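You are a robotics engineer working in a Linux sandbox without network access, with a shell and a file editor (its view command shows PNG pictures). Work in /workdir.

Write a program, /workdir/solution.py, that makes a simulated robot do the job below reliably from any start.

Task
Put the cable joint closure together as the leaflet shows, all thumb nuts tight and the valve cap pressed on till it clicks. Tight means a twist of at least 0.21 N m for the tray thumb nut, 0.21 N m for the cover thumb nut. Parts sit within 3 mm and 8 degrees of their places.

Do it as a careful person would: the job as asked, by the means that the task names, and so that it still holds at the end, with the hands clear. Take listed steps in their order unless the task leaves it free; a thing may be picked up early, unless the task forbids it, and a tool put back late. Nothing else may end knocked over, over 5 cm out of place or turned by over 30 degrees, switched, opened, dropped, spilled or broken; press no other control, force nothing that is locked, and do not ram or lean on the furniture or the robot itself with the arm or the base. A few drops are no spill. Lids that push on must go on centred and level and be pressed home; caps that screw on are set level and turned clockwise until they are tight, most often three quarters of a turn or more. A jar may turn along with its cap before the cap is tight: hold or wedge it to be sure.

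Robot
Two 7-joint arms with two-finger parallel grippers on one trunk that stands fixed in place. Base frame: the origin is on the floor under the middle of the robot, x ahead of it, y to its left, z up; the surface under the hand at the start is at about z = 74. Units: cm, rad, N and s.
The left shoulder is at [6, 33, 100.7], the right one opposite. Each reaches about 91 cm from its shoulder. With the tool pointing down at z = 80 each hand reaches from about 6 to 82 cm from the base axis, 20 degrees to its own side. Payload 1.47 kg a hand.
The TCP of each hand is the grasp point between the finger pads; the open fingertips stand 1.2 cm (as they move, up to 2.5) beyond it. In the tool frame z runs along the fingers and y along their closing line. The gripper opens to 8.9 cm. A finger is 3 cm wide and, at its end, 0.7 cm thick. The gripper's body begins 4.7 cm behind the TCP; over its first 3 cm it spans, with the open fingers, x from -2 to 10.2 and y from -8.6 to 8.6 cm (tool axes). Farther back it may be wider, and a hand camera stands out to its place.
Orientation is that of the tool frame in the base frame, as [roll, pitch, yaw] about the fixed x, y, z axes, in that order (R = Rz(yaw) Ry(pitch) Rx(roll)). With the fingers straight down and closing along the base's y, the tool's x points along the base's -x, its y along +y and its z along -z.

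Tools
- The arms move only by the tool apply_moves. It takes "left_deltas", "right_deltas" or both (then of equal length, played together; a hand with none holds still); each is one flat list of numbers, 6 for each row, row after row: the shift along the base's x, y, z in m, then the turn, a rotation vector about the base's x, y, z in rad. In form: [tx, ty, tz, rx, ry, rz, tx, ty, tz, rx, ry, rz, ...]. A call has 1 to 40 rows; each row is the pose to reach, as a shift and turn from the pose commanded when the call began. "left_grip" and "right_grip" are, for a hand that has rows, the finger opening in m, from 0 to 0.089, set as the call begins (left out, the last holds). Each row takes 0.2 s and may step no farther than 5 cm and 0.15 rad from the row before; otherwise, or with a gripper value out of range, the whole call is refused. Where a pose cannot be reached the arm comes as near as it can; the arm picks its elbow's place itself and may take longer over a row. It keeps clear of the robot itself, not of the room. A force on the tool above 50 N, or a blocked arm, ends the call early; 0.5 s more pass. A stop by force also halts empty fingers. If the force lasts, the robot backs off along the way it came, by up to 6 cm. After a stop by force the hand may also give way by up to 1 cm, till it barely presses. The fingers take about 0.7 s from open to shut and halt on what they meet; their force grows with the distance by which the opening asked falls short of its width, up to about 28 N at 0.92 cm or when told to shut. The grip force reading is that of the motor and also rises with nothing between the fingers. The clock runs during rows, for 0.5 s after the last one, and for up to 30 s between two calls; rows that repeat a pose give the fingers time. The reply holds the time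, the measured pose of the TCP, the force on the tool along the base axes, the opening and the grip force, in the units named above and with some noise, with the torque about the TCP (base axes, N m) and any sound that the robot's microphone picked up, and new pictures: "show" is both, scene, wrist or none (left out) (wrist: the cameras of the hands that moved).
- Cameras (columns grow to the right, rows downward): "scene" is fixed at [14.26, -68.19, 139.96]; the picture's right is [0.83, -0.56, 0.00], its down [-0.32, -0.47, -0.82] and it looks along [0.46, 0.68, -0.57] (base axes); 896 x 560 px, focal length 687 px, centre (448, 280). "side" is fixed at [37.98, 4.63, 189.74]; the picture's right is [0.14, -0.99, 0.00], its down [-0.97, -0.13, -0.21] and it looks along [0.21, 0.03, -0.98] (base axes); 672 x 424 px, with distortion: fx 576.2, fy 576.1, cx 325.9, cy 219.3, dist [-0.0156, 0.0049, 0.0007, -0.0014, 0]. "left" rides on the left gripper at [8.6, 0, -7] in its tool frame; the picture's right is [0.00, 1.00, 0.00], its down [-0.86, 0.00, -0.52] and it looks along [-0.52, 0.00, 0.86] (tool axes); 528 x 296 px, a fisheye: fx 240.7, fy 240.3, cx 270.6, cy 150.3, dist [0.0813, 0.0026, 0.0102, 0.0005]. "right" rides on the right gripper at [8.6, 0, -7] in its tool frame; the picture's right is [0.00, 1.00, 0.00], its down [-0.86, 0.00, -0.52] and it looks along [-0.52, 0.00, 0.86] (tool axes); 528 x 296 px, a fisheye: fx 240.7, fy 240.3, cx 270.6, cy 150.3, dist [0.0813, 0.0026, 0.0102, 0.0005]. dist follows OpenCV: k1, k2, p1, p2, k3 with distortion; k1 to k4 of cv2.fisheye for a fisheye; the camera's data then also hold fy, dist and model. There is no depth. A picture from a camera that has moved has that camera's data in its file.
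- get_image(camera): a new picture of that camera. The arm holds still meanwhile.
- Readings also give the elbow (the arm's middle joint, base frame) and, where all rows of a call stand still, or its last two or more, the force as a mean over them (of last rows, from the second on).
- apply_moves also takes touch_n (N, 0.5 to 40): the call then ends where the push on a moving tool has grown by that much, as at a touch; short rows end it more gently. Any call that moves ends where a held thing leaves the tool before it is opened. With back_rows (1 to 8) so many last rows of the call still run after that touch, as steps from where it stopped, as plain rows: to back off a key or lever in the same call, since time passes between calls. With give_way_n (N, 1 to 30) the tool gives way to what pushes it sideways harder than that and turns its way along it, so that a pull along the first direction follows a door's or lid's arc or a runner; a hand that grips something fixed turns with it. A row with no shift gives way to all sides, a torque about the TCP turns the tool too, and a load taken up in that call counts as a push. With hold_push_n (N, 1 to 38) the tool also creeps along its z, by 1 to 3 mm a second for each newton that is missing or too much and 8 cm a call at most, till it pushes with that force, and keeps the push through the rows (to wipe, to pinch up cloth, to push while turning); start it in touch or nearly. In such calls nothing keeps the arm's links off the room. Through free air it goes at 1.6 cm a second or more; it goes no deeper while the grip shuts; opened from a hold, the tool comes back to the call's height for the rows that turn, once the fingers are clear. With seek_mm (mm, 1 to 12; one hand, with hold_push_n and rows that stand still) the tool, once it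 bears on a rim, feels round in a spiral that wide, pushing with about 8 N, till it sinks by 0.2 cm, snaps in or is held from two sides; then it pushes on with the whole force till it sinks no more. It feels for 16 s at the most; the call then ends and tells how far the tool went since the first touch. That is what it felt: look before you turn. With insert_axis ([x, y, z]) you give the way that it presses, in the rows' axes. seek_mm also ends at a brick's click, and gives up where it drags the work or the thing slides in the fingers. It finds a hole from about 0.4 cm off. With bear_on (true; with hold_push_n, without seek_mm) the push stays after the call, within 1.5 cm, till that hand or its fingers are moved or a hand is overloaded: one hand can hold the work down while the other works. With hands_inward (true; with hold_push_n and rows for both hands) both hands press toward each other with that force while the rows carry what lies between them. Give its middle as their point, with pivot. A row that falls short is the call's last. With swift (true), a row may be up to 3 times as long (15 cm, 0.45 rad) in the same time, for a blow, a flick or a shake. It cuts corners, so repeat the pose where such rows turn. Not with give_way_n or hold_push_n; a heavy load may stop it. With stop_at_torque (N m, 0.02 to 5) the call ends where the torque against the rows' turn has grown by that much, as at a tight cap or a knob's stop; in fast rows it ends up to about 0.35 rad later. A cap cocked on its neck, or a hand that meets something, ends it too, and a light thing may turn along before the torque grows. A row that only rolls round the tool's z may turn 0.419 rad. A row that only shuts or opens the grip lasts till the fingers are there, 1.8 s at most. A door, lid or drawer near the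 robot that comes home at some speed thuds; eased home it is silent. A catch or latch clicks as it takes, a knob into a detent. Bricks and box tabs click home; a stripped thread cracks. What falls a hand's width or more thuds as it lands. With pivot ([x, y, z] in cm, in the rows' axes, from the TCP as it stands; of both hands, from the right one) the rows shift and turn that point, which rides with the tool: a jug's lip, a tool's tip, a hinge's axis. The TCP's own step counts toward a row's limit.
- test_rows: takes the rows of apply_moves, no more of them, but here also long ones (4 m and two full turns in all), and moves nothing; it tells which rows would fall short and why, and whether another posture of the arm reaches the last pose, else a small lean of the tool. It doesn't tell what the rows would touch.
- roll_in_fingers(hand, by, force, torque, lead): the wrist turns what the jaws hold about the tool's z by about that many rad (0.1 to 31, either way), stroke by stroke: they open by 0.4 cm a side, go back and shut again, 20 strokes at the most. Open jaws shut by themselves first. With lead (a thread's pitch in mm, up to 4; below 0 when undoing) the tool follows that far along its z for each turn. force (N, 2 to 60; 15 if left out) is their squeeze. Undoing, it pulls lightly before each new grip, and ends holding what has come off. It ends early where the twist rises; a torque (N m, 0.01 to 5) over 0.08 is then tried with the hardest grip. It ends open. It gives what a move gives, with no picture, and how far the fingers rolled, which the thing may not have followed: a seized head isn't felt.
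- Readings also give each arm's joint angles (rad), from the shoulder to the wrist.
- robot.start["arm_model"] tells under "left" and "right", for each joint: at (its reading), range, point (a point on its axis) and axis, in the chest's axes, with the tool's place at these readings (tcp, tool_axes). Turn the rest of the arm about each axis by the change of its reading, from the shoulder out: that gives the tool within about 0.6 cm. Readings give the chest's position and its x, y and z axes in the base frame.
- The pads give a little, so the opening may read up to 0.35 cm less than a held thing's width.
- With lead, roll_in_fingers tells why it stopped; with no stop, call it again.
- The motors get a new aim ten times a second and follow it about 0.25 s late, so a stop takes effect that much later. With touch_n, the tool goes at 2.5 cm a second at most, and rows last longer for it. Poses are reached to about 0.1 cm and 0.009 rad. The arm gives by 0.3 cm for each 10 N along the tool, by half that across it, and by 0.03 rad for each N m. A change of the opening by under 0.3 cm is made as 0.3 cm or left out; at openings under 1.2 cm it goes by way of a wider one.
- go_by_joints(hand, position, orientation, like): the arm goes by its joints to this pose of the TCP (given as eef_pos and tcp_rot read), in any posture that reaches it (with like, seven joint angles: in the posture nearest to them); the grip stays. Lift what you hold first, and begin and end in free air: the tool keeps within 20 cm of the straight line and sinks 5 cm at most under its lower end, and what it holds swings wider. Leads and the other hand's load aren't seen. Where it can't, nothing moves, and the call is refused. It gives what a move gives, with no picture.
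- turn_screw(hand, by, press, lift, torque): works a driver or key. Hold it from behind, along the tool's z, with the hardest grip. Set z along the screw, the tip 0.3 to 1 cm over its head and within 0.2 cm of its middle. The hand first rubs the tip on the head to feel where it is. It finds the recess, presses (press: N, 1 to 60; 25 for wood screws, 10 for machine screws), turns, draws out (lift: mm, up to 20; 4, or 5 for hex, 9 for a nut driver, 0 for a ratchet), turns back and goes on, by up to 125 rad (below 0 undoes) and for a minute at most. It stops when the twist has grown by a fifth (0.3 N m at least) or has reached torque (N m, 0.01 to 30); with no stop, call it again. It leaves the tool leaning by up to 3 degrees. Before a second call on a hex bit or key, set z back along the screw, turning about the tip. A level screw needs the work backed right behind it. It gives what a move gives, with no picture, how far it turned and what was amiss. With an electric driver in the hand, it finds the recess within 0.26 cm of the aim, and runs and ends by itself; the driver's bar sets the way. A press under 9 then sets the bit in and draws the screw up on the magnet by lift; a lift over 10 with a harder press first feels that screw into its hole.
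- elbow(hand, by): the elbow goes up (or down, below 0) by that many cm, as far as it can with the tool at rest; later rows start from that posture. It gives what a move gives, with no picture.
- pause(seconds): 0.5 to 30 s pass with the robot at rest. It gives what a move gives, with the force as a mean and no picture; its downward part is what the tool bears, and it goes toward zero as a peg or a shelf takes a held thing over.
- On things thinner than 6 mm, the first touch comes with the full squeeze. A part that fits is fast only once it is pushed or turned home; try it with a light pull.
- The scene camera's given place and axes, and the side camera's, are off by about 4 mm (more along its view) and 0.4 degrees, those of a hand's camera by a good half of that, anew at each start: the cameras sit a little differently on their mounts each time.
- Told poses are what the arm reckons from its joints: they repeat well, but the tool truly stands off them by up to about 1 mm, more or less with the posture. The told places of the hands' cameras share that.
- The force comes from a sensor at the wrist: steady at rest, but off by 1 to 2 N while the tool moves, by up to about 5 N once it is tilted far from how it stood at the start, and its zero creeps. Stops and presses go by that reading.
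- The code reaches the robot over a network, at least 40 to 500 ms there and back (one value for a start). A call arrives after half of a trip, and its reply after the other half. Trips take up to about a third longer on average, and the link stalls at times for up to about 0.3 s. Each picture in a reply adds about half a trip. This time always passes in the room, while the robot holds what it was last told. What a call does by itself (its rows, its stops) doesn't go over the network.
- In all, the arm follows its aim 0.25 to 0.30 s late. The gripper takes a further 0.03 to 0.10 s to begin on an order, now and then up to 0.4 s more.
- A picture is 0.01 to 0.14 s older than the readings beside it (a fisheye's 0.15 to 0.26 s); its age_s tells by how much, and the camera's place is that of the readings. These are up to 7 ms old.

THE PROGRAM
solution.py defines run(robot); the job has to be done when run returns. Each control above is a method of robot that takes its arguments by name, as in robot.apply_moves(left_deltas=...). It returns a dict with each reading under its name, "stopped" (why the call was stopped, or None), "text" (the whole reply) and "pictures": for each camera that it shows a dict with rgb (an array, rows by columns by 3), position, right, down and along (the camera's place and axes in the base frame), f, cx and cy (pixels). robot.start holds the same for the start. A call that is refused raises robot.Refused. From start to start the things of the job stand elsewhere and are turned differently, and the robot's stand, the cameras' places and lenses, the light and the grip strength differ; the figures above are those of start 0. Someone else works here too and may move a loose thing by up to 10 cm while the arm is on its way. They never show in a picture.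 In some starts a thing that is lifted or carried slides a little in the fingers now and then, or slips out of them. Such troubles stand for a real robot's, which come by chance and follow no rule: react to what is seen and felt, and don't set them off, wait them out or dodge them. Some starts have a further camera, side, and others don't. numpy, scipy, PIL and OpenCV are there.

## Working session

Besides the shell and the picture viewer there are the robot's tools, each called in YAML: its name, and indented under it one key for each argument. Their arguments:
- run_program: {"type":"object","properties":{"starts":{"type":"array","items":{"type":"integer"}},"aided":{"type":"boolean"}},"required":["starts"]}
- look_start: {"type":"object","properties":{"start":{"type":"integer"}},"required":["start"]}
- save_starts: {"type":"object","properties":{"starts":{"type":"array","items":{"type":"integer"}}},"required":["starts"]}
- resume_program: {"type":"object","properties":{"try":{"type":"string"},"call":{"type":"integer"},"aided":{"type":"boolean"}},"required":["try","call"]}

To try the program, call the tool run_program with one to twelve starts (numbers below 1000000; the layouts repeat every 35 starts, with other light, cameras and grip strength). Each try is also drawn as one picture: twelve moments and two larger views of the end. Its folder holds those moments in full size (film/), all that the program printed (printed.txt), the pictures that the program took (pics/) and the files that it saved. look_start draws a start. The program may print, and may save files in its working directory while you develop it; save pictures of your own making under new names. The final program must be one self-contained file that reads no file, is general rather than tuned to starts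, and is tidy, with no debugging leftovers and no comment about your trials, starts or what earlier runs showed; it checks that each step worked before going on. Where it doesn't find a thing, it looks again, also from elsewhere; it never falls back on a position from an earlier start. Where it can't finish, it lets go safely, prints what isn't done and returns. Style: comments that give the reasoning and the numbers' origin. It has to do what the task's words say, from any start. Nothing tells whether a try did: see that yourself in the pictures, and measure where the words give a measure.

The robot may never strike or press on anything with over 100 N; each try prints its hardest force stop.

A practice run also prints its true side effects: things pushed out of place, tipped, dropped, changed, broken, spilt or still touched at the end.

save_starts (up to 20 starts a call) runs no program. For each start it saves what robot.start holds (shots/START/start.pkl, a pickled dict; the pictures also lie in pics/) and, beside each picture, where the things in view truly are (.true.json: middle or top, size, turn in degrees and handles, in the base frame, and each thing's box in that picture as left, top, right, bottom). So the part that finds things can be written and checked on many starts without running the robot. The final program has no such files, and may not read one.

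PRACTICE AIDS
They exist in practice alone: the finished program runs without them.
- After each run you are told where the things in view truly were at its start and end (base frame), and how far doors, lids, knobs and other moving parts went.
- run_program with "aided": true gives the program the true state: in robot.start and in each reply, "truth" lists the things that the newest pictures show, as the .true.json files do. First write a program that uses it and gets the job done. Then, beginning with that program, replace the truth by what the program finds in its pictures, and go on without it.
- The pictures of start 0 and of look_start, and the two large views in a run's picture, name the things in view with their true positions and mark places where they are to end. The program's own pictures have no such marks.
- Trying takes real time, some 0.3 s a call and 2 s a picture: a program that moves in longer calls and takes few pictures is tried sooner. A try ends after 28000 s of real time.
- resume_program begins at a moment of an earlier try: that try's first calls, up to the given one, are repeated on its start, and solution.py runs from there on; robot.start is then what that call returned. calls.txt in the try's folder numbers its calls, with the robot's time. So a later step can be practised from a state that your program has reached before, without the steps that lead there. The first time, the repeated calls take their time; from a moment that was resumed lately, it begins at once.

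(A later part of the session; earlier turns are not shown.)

run_program:
  starts: [0,35,70,105]
  aided: true

```text
start 0: the program ran to its end; ended at 78 s after 32 calls; force stops 0; side effects: none; picture: runs/007_start0/film.png
truly, at the start (base frame, cm): closure shell middle [58.8, 13.0, 77.7], turned -89.0 degrees; cable seal middle [39.9, 24.2, 75.7], turned 11.0 degrees; blanking seal middle [73.6, -10.0, 75.7], turned 50.0 degrees; blanking seal middle [72.3, 18.6, 75.7], turned 164.0 degrees; cable seal middle [70.8, 9.1, 75.7], turned -159.0 degrees; desiccant cartridge middle [39.1, 1.0, 76.3], turned -39.0 degrees; earth link middle [75.1, -40.1, 76.0], turned -135.0 degrees; splice tray middle [56.0, -19.4, 74.5], turned -7.0 degrees; splice tray middle [72.6, -18.8, 74.5], turned -4.0 degrees; splice tray middle [62.3, -35.9, 74.5], turned -178.0 degrees; splice tray middle [58.5, -10.5, 74.5], turned 1.0 degrees; tray lid middle [83.2, -27.8, 75.2], turned 6.0 degrees; closure cover middle [56.2, 45.1, 76.1], turned -6.0 degrees; tray thumb nut middle [84.2, 36.2, 74.8], turned 105.0 degrees; cover thumb nut middle [46.6, 12.6, 74.8], turned -43.0 degrees; cover thumb nut middle [79.6, 42.0, 74.8], turned -49.0 degrees
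truly, at the end (base frame, cm): closure shell middle [58.8, 13.0, 77.7], turned -89.0 degrees; cable seal middle [45.0, -8.1, 75.7], turned -89.0 degrees; blanking seal middle [73.6, -10.0, 75.7], turned 50.0 degrees; blanking seal middle [72.3, 18.6, 75.7], turned 164.0 degrees; cable seal middle [70.8, 9.1, 75.7], turned -159.0 degrees; desiccant cartridge middle [58.6, 22.9, 77.1], turned 52.0 degrees; earth link middle [75.1, -40.1, 76.0], turned -135.0 degrees; splice tray middle [56.0, -19.4, 74.5], turned -7.0 degrees; splice tray middle [72.6, -18.8, 74.5], turned -4.0 degrees; splice tray middle [62.3, -35.9, 74.5], turned -178.0 degrees; splice tray middle [58.5, -10.5, 74.5], turned 1.0 degrees; tray lid middle [83.2, -27.8, 75.2], turned 6.0 degrees; closure cover middle [56.2, 45.1, 76.1], turned -6.0 degrees; tray thumb nut middle [84.2, 36.2, 74.8], turned 105.0 degrees; cover thumb nut middle [46.6, 12.6, 74.8], turned -43.0 degrees; cover thumb nut middle [79.6, 42.0, 74.8], turned -49.0 degrees

start 35: the program ran to its end; ended at 84 s after 32 calls; force stops 0; side effects: none; picture: runs/007_start35/film.png
truly, at the start (base frame, cm): closure shell middle [58.8, 13.0, 77.7], turned -89.0 degrees; cable seal middle [39.9, 24.2, 75.7], turned 11.0 degrees; blanking seal middle [73.6, -10.0, 75.7], turned 50.0 degrees; blanking seal middle [72.3, 18.6, 75.7], turned 164.0 degrees; cable seal middle [70.8, 9.1, 75.7], turned -159.0 degrees; desiccant cartridge middle [39.1, 1.0, 76.3], turned -39.0 degrees; earth link middle [75.1, -40.1, 76.0], turned -135.0 degrees; splice tray middle [56.0, -19.4, 74.5], turned -7.0 degrees; splice tray middle [72.6, -18.8, 74.5], turned -4.0 degrees; splice tray middle [62.3, -35.9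, 74.5], turned -178.0 degrees; splice tray middle [58.5, -10.5, 74.5], turned 1.0 degrees; tray lid middle [83.2, -27.8, 75.2], turned 6.0 degrees; closure cover middle [56.2, 45.1, 76.1], turned -6.0 degrees; tray thumb nut middle [84.2, 36.2, 74.8], turned 105.0 degrees; cover thumb nut middle [46.6, 12.6, 74.8], turned -43.0 degrees; cover thumb nut middle [79.6, 42.0, 74.8], turned -49.0 degrees
truly, at the end (base frame, cm): closure shell middle [58.8, 13.0, 77.7], turned -89.0 degrees; cable seal middle [39.9, 24.2, 75.7], turned 11.0 degrees; blanking seal middle [73.6, -10.0, 75.7], turned 50.0 degrees; blanking seal middle [72.3, 18.6, 75.7], turned 164.0 degrees; cable seal middle [70.8, 9.1, 75.7], turned -159.0 degrees; desiccant cartridge middle [39.1, 1.0, 76.3], turned -39.0 degrees; earth link middle [75.3, -39.8, 76.0], turned -138.0 degrees; splice tray middle [56.0, -19.4, 74.5], turned -7.0 degrees; splice tray middle [72.6, -18.8, 74.5], turned -4.0 degrees; splice tray middle [62.3, -35.9, 74.5], turned -178.0 degrees; splice tray middle [58.5, -10.5, 74.5], turned 1.0 degrees; tray lid middle [83.2, -27.8, 75.2], turned 6.0 degrees; closure cover middle [56.2, 45.1, 76.1], turned -6.0 degrees; tray thumb nut middle [84.2, 36.2, 74.8], turned 105.0 degrees; cover thumb nut middle [46.6, 12.6, 74.8], turned -43.0 degrees; cover thumb nut middle [79.6, 42.0, 74.8], turned -49.0 degrees

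start 70: the program ran to its end; ended at 222 s after 31 calls; force stops 0; side effects: none; picture: runs/007_start70/film.png
truly, at the start (base frame, cm): closure shell middle [58.8, 13.0, 77.7], turned -89.0 degrees; cable seal middle [39.9, 24.2, 75.7], turned 11.0 degrees; blanking seal middle [73.6, -10.0, 75.7], turned 50.0 degrees; blanking seal middle [72.3, 18.6, 75.7], turned 164.0 degrees; cable seal middle [70.8, 9.1, 75.7], turned -159.0 degrees; desiccant cartridge middle [39.1, 1.0, 76.3], turned -39.0 degrees; earth link middle [75.1, -40.1, 76.0], turned -135.0 degrees; splice tray middle [56.0, -19.4, 74.5], turned -7.0 degrees; splice tray middle [72.6, -18.8, 74.5], turned -4.0 degrees; splice tray middle [62.3, -35.9, 74.5], turned -178.0 degrees; splice tray middle [58.5, -10.5, 74.5], turned 1.0 degrees; tray lid middle [83.2, -27.8, 75.2], turned 6.0 degrees; closure cover middle [56.2, 45.1, 76.1], turned -6.0 degrees; tray thumb nut middle [84.2, 36.2, 74.8], turned 105.0 degrees; cover thumb nut middle [46.6, 12.6, 74.8], turned -43.0 degrees; cover thumb nut middle [79.6, 42.0, 74.8], turned -49.0 degrees
truly, at the end (base frame, cm): closure shell middle [58.6, 13.1, 77.7], turned -89.0 degrees; cable seal middle [39.9, 24.2, 75.7], turned 11.0 degrees; blanking seal middle [73.6, -10.0, 75.7], turned 50.0 degrees; blanking seal middle [72.3, 18.6, 75.7], turned 164.0 degrees; cable seal middle [70.8, 9.1, 75.7], turned -159.0 degrees; desiccant cartridge middle [39.1, 1.0, 76.3], turned -39.0 degrees; earth link middle [75.1, -40.1, 76.0], turned -135.0 degrees; splice tray middle [56.0, -19.4, 74.5], turned -7.0 degrees; splice tray middle [72.6, -18.8, 74.5], turned -4.0 degrees; splice tray middle [62.3, -35.9,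 74.5], turned -178.0 degrees; splice tray middle [58.5, -10.5, 74.5], turned 1.0 degrees; tray lid middle [83.2, -27.8, 75.2], turned 6.0 degrees; closure cover middle [58.7, 13.0, 81.9], turned -89.0 degrees; tray thumb nut middle [84.2, 36.2, 74.8], turned 105.0 degrees; cover thumb nut middle [46.6, 12.7, 74.8], turned -43.0 degrees; cover thumb nut middle [79.6, 42.0, 74.8], turned -49.0 degrees

start 105: the program ran to its end; ended at 209 s after 44 calls; force stops 0; side effects: none; picture: runs/007_start105/film.png
truly, at the start (base frame, cm): closure shell middle [58.8, 13.0, 77.7], turned -89.0 degrees; cable seal middle [39.9, 24.2, 75.7], turned 11.0 degrees; blanking seal middle [73.6, -10.0, 75.7], turned 50.0 degrees; blanking seal middle [72.3, 18.6, 75.7], turned 164.0 degrees; cable seal middle [70.8, 9.1, 75.7], turned -159.0 degrees; desiccant cartridge middle [39.1, 1.0, 76.3], turned -39.0 degrees; earth link middle [75.1, -40.1, 76.0], turned -135.0 degrees; splice tray middle [56.0, -19.4, 74.5], turned -7.0 degrees; splice tray middle [72.6, -18.8, 74.5], turned -4.0 degrees; splice tray middle [62.3, -35.9, 74.5], turned -178.0 degrees; splice tray middle [58.5, -10.5, 74.5], turned 1.0 degrees; tray lid middle [83.2, -27.8, 75.2], turned 6.0 degrees; closure cover middle [56.2, 45.1, 76.1], turned -6.0 degrees; tray thumb nut middle [84.2, 36.2, 74.8], turned 105.0 degrees; cover thumb nut middle [46.6, 12.6, 74.8], turned -43.0 degrees; cover thumb nut middle [79.6, 42.0, 74.8], turned -49.0 degrees
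truly, at the end (base frame, cm): closure shell middle [58.7, 13.0, 77.7], turned -89.0 degrees; cable seal middle [39.9, 24.2, 75.7], turned 11.0 degrees; blanking seal middle [73.6, -10.0, 75.7], turned 50.0 degrees; blanking seal middle [72.3, 18.6, 75.7], turned 164.0 degrees; cable seal middle [70.8, 9.1, 75.7], turned -159.0 degrees; desiccant cartridge middle [39.1, 1.0, 76.3], turned -39.0 degrees; earth link middle [75.1, -40.1, 76.0], turned -135.0 degrees; splice tray middle [56.0, -19.4, 74.5], turned -7.0 degrees; splice tray middle [72.6, -18.8, 74.5], turned -4.0 degrees; splice tray middle [62.3, -35.9, 74.5], turned -178.0 degrees; splice tray middle [58.5, -10.5, 74.5], turned 1.0 degrees; tray lid middle [83.2, -27.8, 75.2], turned 6.0 degrees; closure cover middle [58.9, 13.2, 81.9], turned -89.0 degrees; tray thumb nut middle [84.2, 36.2, 74.8], turned 105.0 degrees; cover thumb nut middle [52.0, 21.9, 81.3], turned 49.0 degrees; cover thumb nut middle [79.6, 42.0, 74.8], turned -49.0 degrees
```

```bash
cd /workdir; for s in 0 35; do grep -A2 -E 'touch_n|grip' runs/007_start$s/trace.txt | grep -v -E '^--|pic' | sed 's/ q=.*//;s/ r=[^ ]*//' | cut -c1-230; done
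```

```text
3 [17] t=13.8  show=wrist left_grip=0.034 left_deltas=15x[-5.06, -20.8, -14.8, 0.0, 0.0, 1.75]
      p=[39.94,24.12,83.21] F=[-0.4,-0.1,0.2] T=[0.01,-0.04,0.0] w=3.36 g=0.2
      !! None | left joints allow a turn about the tool's z of: [5.061, -1.745]
4 [20] t=16.4  touch_n=6 left_deltas=2x[0.0, 0.0, -5.0, 0.0, 0.0, 0.0]
      p=[39.9,24.15,78.21] F=[-0.1,0.2,0.0] T=[-0.03,-0.01,0.0] w=3.36 g=0.0
      !! None | left joints allow a turn about the tool's z of: [5.061, -1.047]
5 [22] t=17.5  left_grip=0.01 left_deltas=1x[0.0, 0.0, 0.0, 0.0, 0.0, 0.0]
      p=[39.91,24.17,78.22] F=[0.0,0.4,0.2] T=[-0.03,-0.01,0.0] w=2.03 g=27.0
      !! None | left joints allow a turn about the tool's z of: [5.061, -1.047]
12 [58] t=37.0  touch_n=3 left_deltas=13x[0.0, 0.0, -4.9, 0.0, 0.0, 0.0]
      p=[56.18,25.92,81.74] F=[-1.2,0.6,-1.2] T=[-0.07,-0.03,0.01] w=1.01 g=1.1
      !! stopped in row 11 (left hand): the force on the tool changed by as much as was asked; the commanded pose now lies on the row's line, as far along as the tool got | left joints allow a turn about the tool's z of: [4.014, -
13 [61] t=38.5  touch_n=8 left_deltas=5x[0.01, 0.06, -1.64, 0.0, -0.0, -0.0]
      p=[56.13,25.95,80.98] F=[-0.8,0.2,-2.0] T=[-0.05,0.02,0.02] w=1.01 g=0.7
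      !! stopped in row 5 (left hand): the force on the tool changed by as much as was asked; the commanded pose now lies on the row's line, as far along as the tool got | left joints allow a turn about the tool's z of: [4.014, -2
14 [63] t=39.9  touch_n=15 left_deltas=3x[0.06, 0.03, -0.88, 0.0, -0.0, -0.0]
      p=[56.26,25.96,80.23] F=[1.6,-0.9,0.4] T=[-0.1,-0.11,0.05] w=1.01 g=0.3
      !! None | left joints allow a turn about the tool's z of: [4.014, -2.793]
16 [66] t=41.1  left_grip=0.025 left_deltas=1x[0.0, 0.0, 0.0, 0.0, 0.0, 0.0]
      p=[56.28,26.06,80.2] F=[-0.1,0.6,0.3] T=[-0.09,-0.01,0.0] w=2.48 g=0.0
      !! None | left joints allow a turn about the tool's z of: [4.014, -2.793]
18 [72] t=44.9  show=wrist left_grip=0.034 left_deltas=9x[-17.17, -24.95, -3.6, 0.0, 0.0, -0.02]
      p=[39.06,1.08,84.61] F=[-0.1,0.4,0.3] T=[-0.05,-0.02,0.0] w=3.39 g=0.1
      !! None | left joints allow a turn about the tool's z of: [4.538, -2.094]
19 [75] t=47.6  touch_n=6 left_deltas=2x[0.0, 0.0, -5.0, 0.0, 0.0, 0.0]
      p=[39.05,1.04,79.62] F=[0.2,0.2,0.1] T=[-0.04,0.01,0.01] w=3.39 g=0.1
      !! None | left joints allow a turn about the tool's z of: [4.538, -2.094]
20 [77] t=48.6  left_grip=0.01 left_deltas=1x[0.0, 0.0, 0.0, 0.0, 0.0, 0.0]
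      p=[39.01,1.07,79.57] F=[-0.1,0.1,0.0] T=[-0.01,0.0,0.01] w=2.03 g=24.7
      !! None | left joints allow a turn about the tool's z of: [4.538, -2.094]
27 [122] t=72.1  touch_n=3 left_deltas=19x[0.0, 0.0, -7.5, -0.0, -0.0, 0.0]
      p=[58.59,22.81,81.78] F=[-0.2,0.2,-0.1] T=[-0.02,-0.02,0.01] w=2.03 g=24.9
      !! stopped in row 16 (left hand): the force on the tool changed by as much as was asked; the commanded pose now lies on the row's line, as far along as the tool got | left joints allow a turn about the tool's z of: [5.585, -
28 [125] t=73.9  touch_n=8 left_deltas=5x[0.01, 0.01, -1.98, -0.0, -0.0, 0.0]
      p=[58.64,22.86,80.35] F=[-1.3,-0.4,0.9] T=[-0.04,-0.01,0.01] w=2.03 g=24.8
      !! stopped in row 5 (left hand): the force on the tool changed by as much as was asked; the commanded pose now lies on the row's line, as far along as the tool got | left joints allow a turn about the tool's z of: [5.585, -1
29 [127] t=75.0  touch_n=15 left_deltas=2x[-0.04, -0.04, -0.55, -0.0, -0.0, 0.0]
      p=[58.65,22.83,80.33] F=[-5.2,0.9,9.8] T=[-0.03,0.14,0.01] w=2.03 g=24.7
      !! None | left joints allow a turn about the tool's z of: [5.585, -1.92]
31 [131] t=76.5  left_grip=0.025 left_deltas=1x[0.0, 0.0, 0.0, 0.0, -0.0, 0.0]
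      p=[58.63,22.84,80.34] F=[-0.3,0.3,0.2] T=[-0.04,-0.04,0.01] w=2.48 g=0.0
      !! None | left joints allow a turn about the tool's z of: [5.585, -1.222]
3 [19] t=14.1  show=wrist right_grip=0.026 right_deltas=9x[30.1, -5.05, -13.91, 0.0, 0.0, -0.79]
      p=[75.12,-40.02,84.19] F=[0.3,0.1,0.2] T=[-0.02,0.05,0.01] w=2.55 g=0.0
      !! None | right joints allow a turn about the tool's z of: [2.618, -4.014]
4 [23] t=18.0  touch_n=6 right_deltas=2x[0.0, 0.0, -5.0, 0.0, 0.0, -0.0]
      p=[75.12,-40.06,79.08] F=[0.1,-0.1,0.1] T=[0.02,0.01,0.02] w=2.55 g=0.1
      !! None | right joints allow a turn about the tool's z of: [2.618, -4.014]
5 [25] t=19.4  right_grip=0.002 right_deltas=1x[0.0, 0.0, 0.0, 0.0, 0.0, 0.0]
      p=[75.11,-40.06,79.09] F=[-0.3,0.1,0.1] T=[-0.03,-0.03,0.01] w=1.19 g=26.3
      !! None | right joints allow a turn about the tool's z of: [2.618, -4.014]
12 [72] t=42.0  touch_n=3 right_deltas=17x[0.0, 0.0, -6.5, 0.0, -0.0, -0.0]
      p=[75.3,-39.7,89.09] F=[-0.1,0.1,-0.4] T=[-0.03,-0.02,0.0] w=1.19 g=27.3
      !! None | right joints allow a turn about the tool's z of: [2.443, -4.014]
13 [74] t=43.2  touch_n=8 right_deltas=1x[0.0, 0.0, 0.0, 0.0, 0.0, 0.0]
      p=[75.29,-39.7,89.1] F=[0.0,0.2,-0.2] T=[-0.04,0.0,0.0] w=1.19 g=26.5
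      !! None | right joints allow a turn about the tool's z of: [2.443, -4.014]
14 [76] t=44.3  touch_n=15 right_deltas=1x[0.0, 0.0, 0.0, 0.0, 0.0, 0.0]
      p=[75.29,-39.7,89.1] F=[0.2,0.2,-0.3] T=[-0.03,0.03,0.0] w=1.19 g=26.4
      !! None | right joints allow a turn about the tool's z of: [2.443, -4.014]
16 [80] t=46.4  right_grip=0.017 right_deltas=1x[0.0, 0.0, 0.0, 0.0, 0.0, 0.0]
      p=[75.3,-39.7,89.11] F=[0.0,0.0,0.3] T=[-0.01,-0.01,0.0] w=1.71 g=0.0
      !! None | right joints allow a turn about the tool's z of: [2.443, -4.014] / heard: thud
18 [86] t=49.7  show=wrist right_grip=0.068 right_deltas=6x[-0.44, -13.64, -6.04, 0.0, 0.0, 0.0]
      p=[74.96,-41.92,96.31] F=[0.0,0.1,0.2] T=[-0.03,0.01,0.01] w=6.84 g=0.0
      !! None | right hand out of reach, approached as far as the arm can: row 1 (row 1: the arm is stretched; short by 1.2 cm and 0.0 rad) / right joints allow a turn about the tool's z of: [2.443, -3.84]
19 [89] t=52.9  touch_n=6 right_deltas=2x[0.0, 0.0, -5.0, 0.0, 0.0, 0.0]
      p=[74.95,-41.92,91.35] F=[0.1,0.3,0.1] T=[-0.04,0.01,0.0] w=6.84 g=0.1
      !! None | right joints allow a turn about the tool's z of: [2.443, -4.014]
20 [91] t=54.5  right_grip=0.044 right_deltas=1x[0.0, 0.0, 0.0, 0.0, 0.0, 0.0]
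      p=[74.95,-41.92,91.37] F=[0.3,0.0,0.3] T=[0.01,0.05,0.0] w=4.44 g=0.1
      !! None | right joints allow a turn about the tool's z of: [2.443, -4.014]
27 [122] t=76.9  touch_n=3 right_deltas=18x[0.0, 0.0, -6.9, 0.0, -0.0, -0.0]
      p=[75.04,-41.13,89.64] F=[0.0,-0.1,0.1] T=[0.01,-0.01,0.0] w=4.44 g=0.1
      !! None | right joints allow a turn about the tool's z of: [2.443, -4.014]
28 [123] t=78.0  touch_n=8 right_deltas=1x[0.0, 0.0, 0.0, -0.0, 0.0, -0.0]
      p=[75.04,-41.13,89.65] F=[-0.1,0.1,0.3] T=[-0.01,0.0,0.0] w=4.44 g=0.0
      !! None | right joints allow a turn about the tool's z of: [2.443, -4.014]
29 [124] t=79.2  touch_n=15 right_deltas=1x[0.0, 0.0, 0.0, 0.0, 0.0, 0.0]
      p=[75.04,-41.13,89.65] F=[-0.2,0.1,-0.2] T=[-0.01,-0.03,0.0] w=4.44 g=0.0
      !! None | right joints allow a turn about the tool's z of: [2.443, -4.014]
31 [128] t=81.1  right_grip=0.059 right_deltas=1x[0.0, 0.0, 0.0, -0.0, 0.0, 0.0]
      p=[75.04,-41.13,89.64] F=[-0.1,0.0,0.1] T=[-0.01,-0.01,0.0] w=5.92 g=0.1
      !! None | right joints allow a turn about the tool's z of: [2.443, -4.014]
```

```bash
cd /workdir && ls -la . src dev runs && cat src/a_geo.py src/b_shape.py
```

```text
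.:
total 56
drwxr-xr-x  9 agent agent  4096 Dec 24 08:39 .
drwxr-xr-x 22 root  root   4096 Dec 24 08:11 ..
drwxr-xr-x  2 agent agent  4096 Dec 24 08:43 dev
-rw-r--r--  1 agent agent   706 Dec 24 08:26 lay.py
-rw-r--r--  1 agent agent   621 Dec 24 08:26 mont.py
drwxr-xr-x  2 agent agent  4096 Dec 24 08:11 pics
drwxr-xr-x 15 agent agent  4096 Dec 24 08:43 runs
drwxr-xr-x 42 agent agent  4096 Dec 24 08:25 shots
-rw-r--r--  1 agent agent 10780 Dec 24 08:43 solution.py
drwxr-xr-x  2 agent agent  4096 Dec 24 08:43 src
drwxr-xr-x  3 agent agent  4096 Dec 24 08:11 start0
drwxr-xr-x  2 agent agent  4096 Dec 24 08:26 v

dev:
total 64
drwxr-xr-x 2 agent agent 4096 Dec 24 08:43 .
drwxr-xr-x 9 agent agent 4096 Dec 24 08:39 ..
-rw-r--r-- 1 agent agent 3302 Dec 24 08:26 base0.py
-rw-r--r-- 1 agent agent 2210 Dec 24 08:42 col.py
-rw-r--r-- 1 agent agent  957 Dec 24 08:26 e1.py
-rw-r--r-- 1 agent agent 2725 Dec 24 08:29 e2.py
-rw-r--r-- 1 agent agent 2286 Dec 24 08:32 e3.py
-rw-r--r-- 1 agent agent 2168 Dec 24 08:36 e4.py
-rw-r--r-- 1 agent agent 2787 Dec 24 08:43 e5.py
-rw-r--r-- 1 agent agent  736 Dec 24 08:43 lib.py
-rw-r--r-- 1 agent agent  475 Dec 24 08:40 m1.py
-rw-r--r-- 1 agent agent 1463 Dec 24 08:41 m2.py
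-rw-r--r-- 1 agent agent 7762 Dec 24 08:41 meas.py
-rw-r--r-- 1 agent agent 1769 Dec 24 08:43 spy.py
-rw-r--r-- 1 agent agent 2931 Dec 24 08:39 tri.py

runs:
total 60
drwxr-xr-x 15 agent agent 4096 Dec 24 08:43 .
drwxr-xr-x  9 agent agent 4096 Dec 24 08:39 ..
drwxr-xr-x  4 agent agent 4096 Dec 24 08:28 003_start0
drwxr-xr-x  4 agent agent 4096 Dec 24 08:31 004_start0
drwxr-xr-x  4 agent agent 4096 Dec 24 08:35 005_start0
drwxr-xr-x  4 agent agent 4096 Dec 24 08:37 006_start0
drwxr-xr-x  4 agent agent 4096 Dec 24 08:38 006_start14
drwxr-xr-x  4 agent agent 4096 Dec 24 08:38 006_start20
drwxr-xr-x  4 agent agent 4096 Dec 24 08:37 006_start3
drwxr-xr-x  4 agent agent 4096 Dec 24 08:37 006_start5
drwxr-xr-x  4 agent agent 4096 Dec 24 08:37 006_start8
drwxr-xr-x  4 agent agent 4096 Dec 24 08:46 007_start0
drwxr-xr-x  4 agent agent 4096 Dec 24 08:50 007_start105
drwxr-xr-x  4 agent agent 4096 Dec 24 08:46 007_start35
drwxr-xr-x  4 agent agent 4096 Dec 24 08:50 007_start70

src:
total 32
drwxr-xr-x 2 agent agent 4096 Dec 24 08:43 .
drwxr-xr-x 9 agent agent 4096 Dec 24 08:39 ..
-rw-r--r-- 1 agent agent 2416 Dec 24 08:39 a_geo.py
-rw-r--r-- 1 agent agent 4552 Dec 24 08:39 b_shape.py
-rw-r--r-- 1 agent agent 5141 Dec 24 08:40 d_view.py
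-rw-r--r-- 1 agent agent 3808 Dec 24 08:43 f_arm.py
"""Assemble the cable joint closure as its leaflet shows.

Order (leaflet panels 2 to 7): four seals, desiccant cartridge and earth link, the splice trays
(blue, orange, green, brown from the bottom up), tray lid and its brass nut, the cover, its four
yellow nuts and the valve cap.

Everything is found by fitting small CAD-like models to the edges in the hand cameras' pictures.
Lengths are in cm, angles in rad, forces in N.  A pose is a 4 x 4 matrix.
"""
import itertools

import cv2
import numpy as np
from scipy.spatial.transform import Rotation

HANDS = ("left", "right")


# ------------------------------------------------------------------------------------------------
# Poses
# ------------------------------------------------------------------------------------------------

def frame(shift=(0, 0, 0), turn=(0, 0, 0)):
    """The pose with this origin and this rotation vector."""
    pose = np.eye(4)
    pose[:3, :3] = cv2.Rodrigues(np.array(turn, float))[0]
    pose[:3, 3] = shift
    return pose


def flat(x=0.0, y=0.0, z=0.0, yaw=0.0):
    return frame((x, y, z), (0, 0, yaw))


def inverse(pose):
    back = np.eye(4)
    back[:3, :3] = pose[:3, :3].T
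    back[:3, 3] = -pose[:3, 3] @ pose[:3, :3]
    return back


def carry(pose, points):
    """Points given in a frame, expressed in that frame's parent."""
    return np.asarray(points, float) @ pose[:3, :3].T + pose[:3, 3]


def nudged(pose, shift=(0, 0, 0), turn=(0, 0, 0)):
    """The pose shifted along, and turned in place about, its parent's axes."""
    moved = frame(turn=turn) @ pose
    moved[:3, 3] = pose[:3, 3] + shift
    return moved


def raised(pose, by):
    return nudged(pose, (0, 0, by))


def turn_between(a, b):
    """The rotation vector, in the parent's axes, that takes pose a to pose b."""
    return Rotation.from_matrix(b[:3, :3] @ a[:3, :3].T).as_rotvec()


def gap(a, b):
    """Horizontal distance between two poses."""
    return float(np.hypot(*(a[:2, 3] - b[:2, 3])))


def wrap(angle):
    return (angle + np.pi) % (2 * np.pi) - np.pi


def unit(vectors):
    return vectors / (np.linalg.norm(vectors, axis=-1, keepdims=True) + 1e-12)


def grid(*axes):
    return np.stack(np.meshgrid(*axes, indexing="ij"), -1).reshape(-1, len(axes))


def spread(half, step):
    """Evenly spaced values from -half to half, with 0 among them."""
    return np.linspace(-half, half, 2 * int(np.ceil(half / step)) + 1)


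# ------------------------------------------------------------------------------------------------
# Models
# ------------------------------------------------------------------------------------------------

class Shape:
    """Boxes and upright cylinders that hide things, and points along the edges a camera can see."""

    def __init__(self, spacing):
        self.spacing = spacing
        self.boxes = np.zeros((0, 2, 3))
        self.rods = np.zeros((0, 5))
        self.points = np.zeros((0, 3))
        self.tangents = np.zeros((0, 3))

    def _edge(self, points, tangents):
        self.points = np.vstack([self.points, points])
        self.tangents = np.vstack([self.tangents, np.broadcast_to(tangents, points.shape)])

    def line(self, a, b):
        a, b = np.array(a, float), np.array(b, float)
        count = max(2, int(np.linalg.norm(b - a) / self.spacing))
        self._edge(a + (b - a) * (np.arange(count)[:, None] + 0.5) / count, unit(b - a))

    def loop(self, corners, z):
        for a, b in zip(corners, corners[1:] + corners[:1]):
            self.line((*a, z), (*b, z))

    def circle(self, x, y, z, radius):
        count = max(10, int(2 * np.pi * radius / self.spacing))
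        angle = np.arange(count) * 2 * np.pi / count
        cos, sin = np.cos(angle), np.sin(angle)
        self._edge(np.c_[cos, sin, 0 * cos] * radius + (x, y, z), np.c_[-sin, cos, 0 * cos])

    def prism(self, corners, low, high):
        self.loop(corners, low)
        self.loop(corners, high)
        for corner in corners:
            self.line((*corner, low), (*corner, high))

    def block(self, xs, ys, zs):
        """A solid box whose edges are not used."""
        self.boxes = np.vstack([self.boxes, [np.sort(np.array([xs, ys, zs], float).T, axis=0)]])

    def box(self, xs, ys, zs):
        self.block(xs, ys, zs)
        self.prism(rectangle(xs, ys), *zs)

    def rod(self, x, y, radius, low, high):
        self.rods = np.vstack([self.rods, (x, y, radius, low, high)])

    def cylinder(self, x, y, radius, low, high):
        self.rod(x, y, radius, low, high)
        self.circle(x, y, low, radius)
        self.circle(x, y, high, radius)

    def edges(self, eye):
        """Edge points and directions, with the outlines that the cylinders show to this eye."""
        points, tangents = [self.points], [self.tangents]
        for x, y, radius, low, high in self.rods:
            away = np.hypot(eye[0] - x, eye[1] - y)
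            if away <= radius:
                continue
            count = max(2, int((high - low) / self.spacing))
            z = low + (high - low) * (np.arange(count) + 0.5) / count
            for side in (-1, 1):
                angle = np.arctan2(eye[1] - y, eye[0] - x) + side * np.arccos(radius / away)
                points.append(grid([x + radius * np.cos(angle)], [y + radius * np.sin(angle)], z))
                tangents.append(np.tile((0.0, 0.0, 1.0), (count, 1)))
        return np.vstack(points), np.vstack(tangents)

    def entry(self, eye, points, grown=0.0):
        """Where each ray from the eye (0) through a point (1) first meets the solid; else inf."""
        rays = points - eye
        rays = np.where(np.abs(rays) < 1e-9, 1e-9, rays)
        first = np.full(len(rays), np.inf)
        if len(self.boxes):
            near, far = -np.inf, np.inf
            for k in range(3):
                a = (self.boxes[:, 0, k, None] - grown - eye[k]) / rays[:, k]
                b = (self.boxes[:, 1, k, None] + grown - eye[k]) / rays[:, k]
                near, far = np.maximum(near, np.minimum(a, b)), np.minimum(far, np.maximum(a, b))
            first = np.where((near < far) & (far > 0), near, np.inf).min(0)
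        if len(self.rods):
            offset = eye[:2] - self.rods[:, :2]
            square = (rays[:, :2] ** 2).sum(1)
            middle = -offset @ rays[:, :2].T / square
            outside = (offset ** 2).sum(1) - (self.rods[:, 2] + grown) ** 2
            half = np.sqrt(np.maximum(middle ** 2 - outside[:, None] / square, 0))
            a = (self.rods[:, 3, None] - grown - eye[2]) / rays[:, 2]
            b = (self.rods[:, 4, None] + grown - eye[2]) / rays[:, 2]
            near = np.maximum(middle - half, np.minimum(a, b))
            far = np.minimum(middle + half, np.maximum(a, b))
            first = np.minimum(first, np.where((near < far) & (far > 0), near, np.inf).min(0))
        return first


def rectangle(xs, ys):
    return [(xs[0], ys[0]), (xs[1], ys[0]), (xs[1], ys[1]), (xs[0], ys[1])]


def both(half):
    return (-half, half)
```

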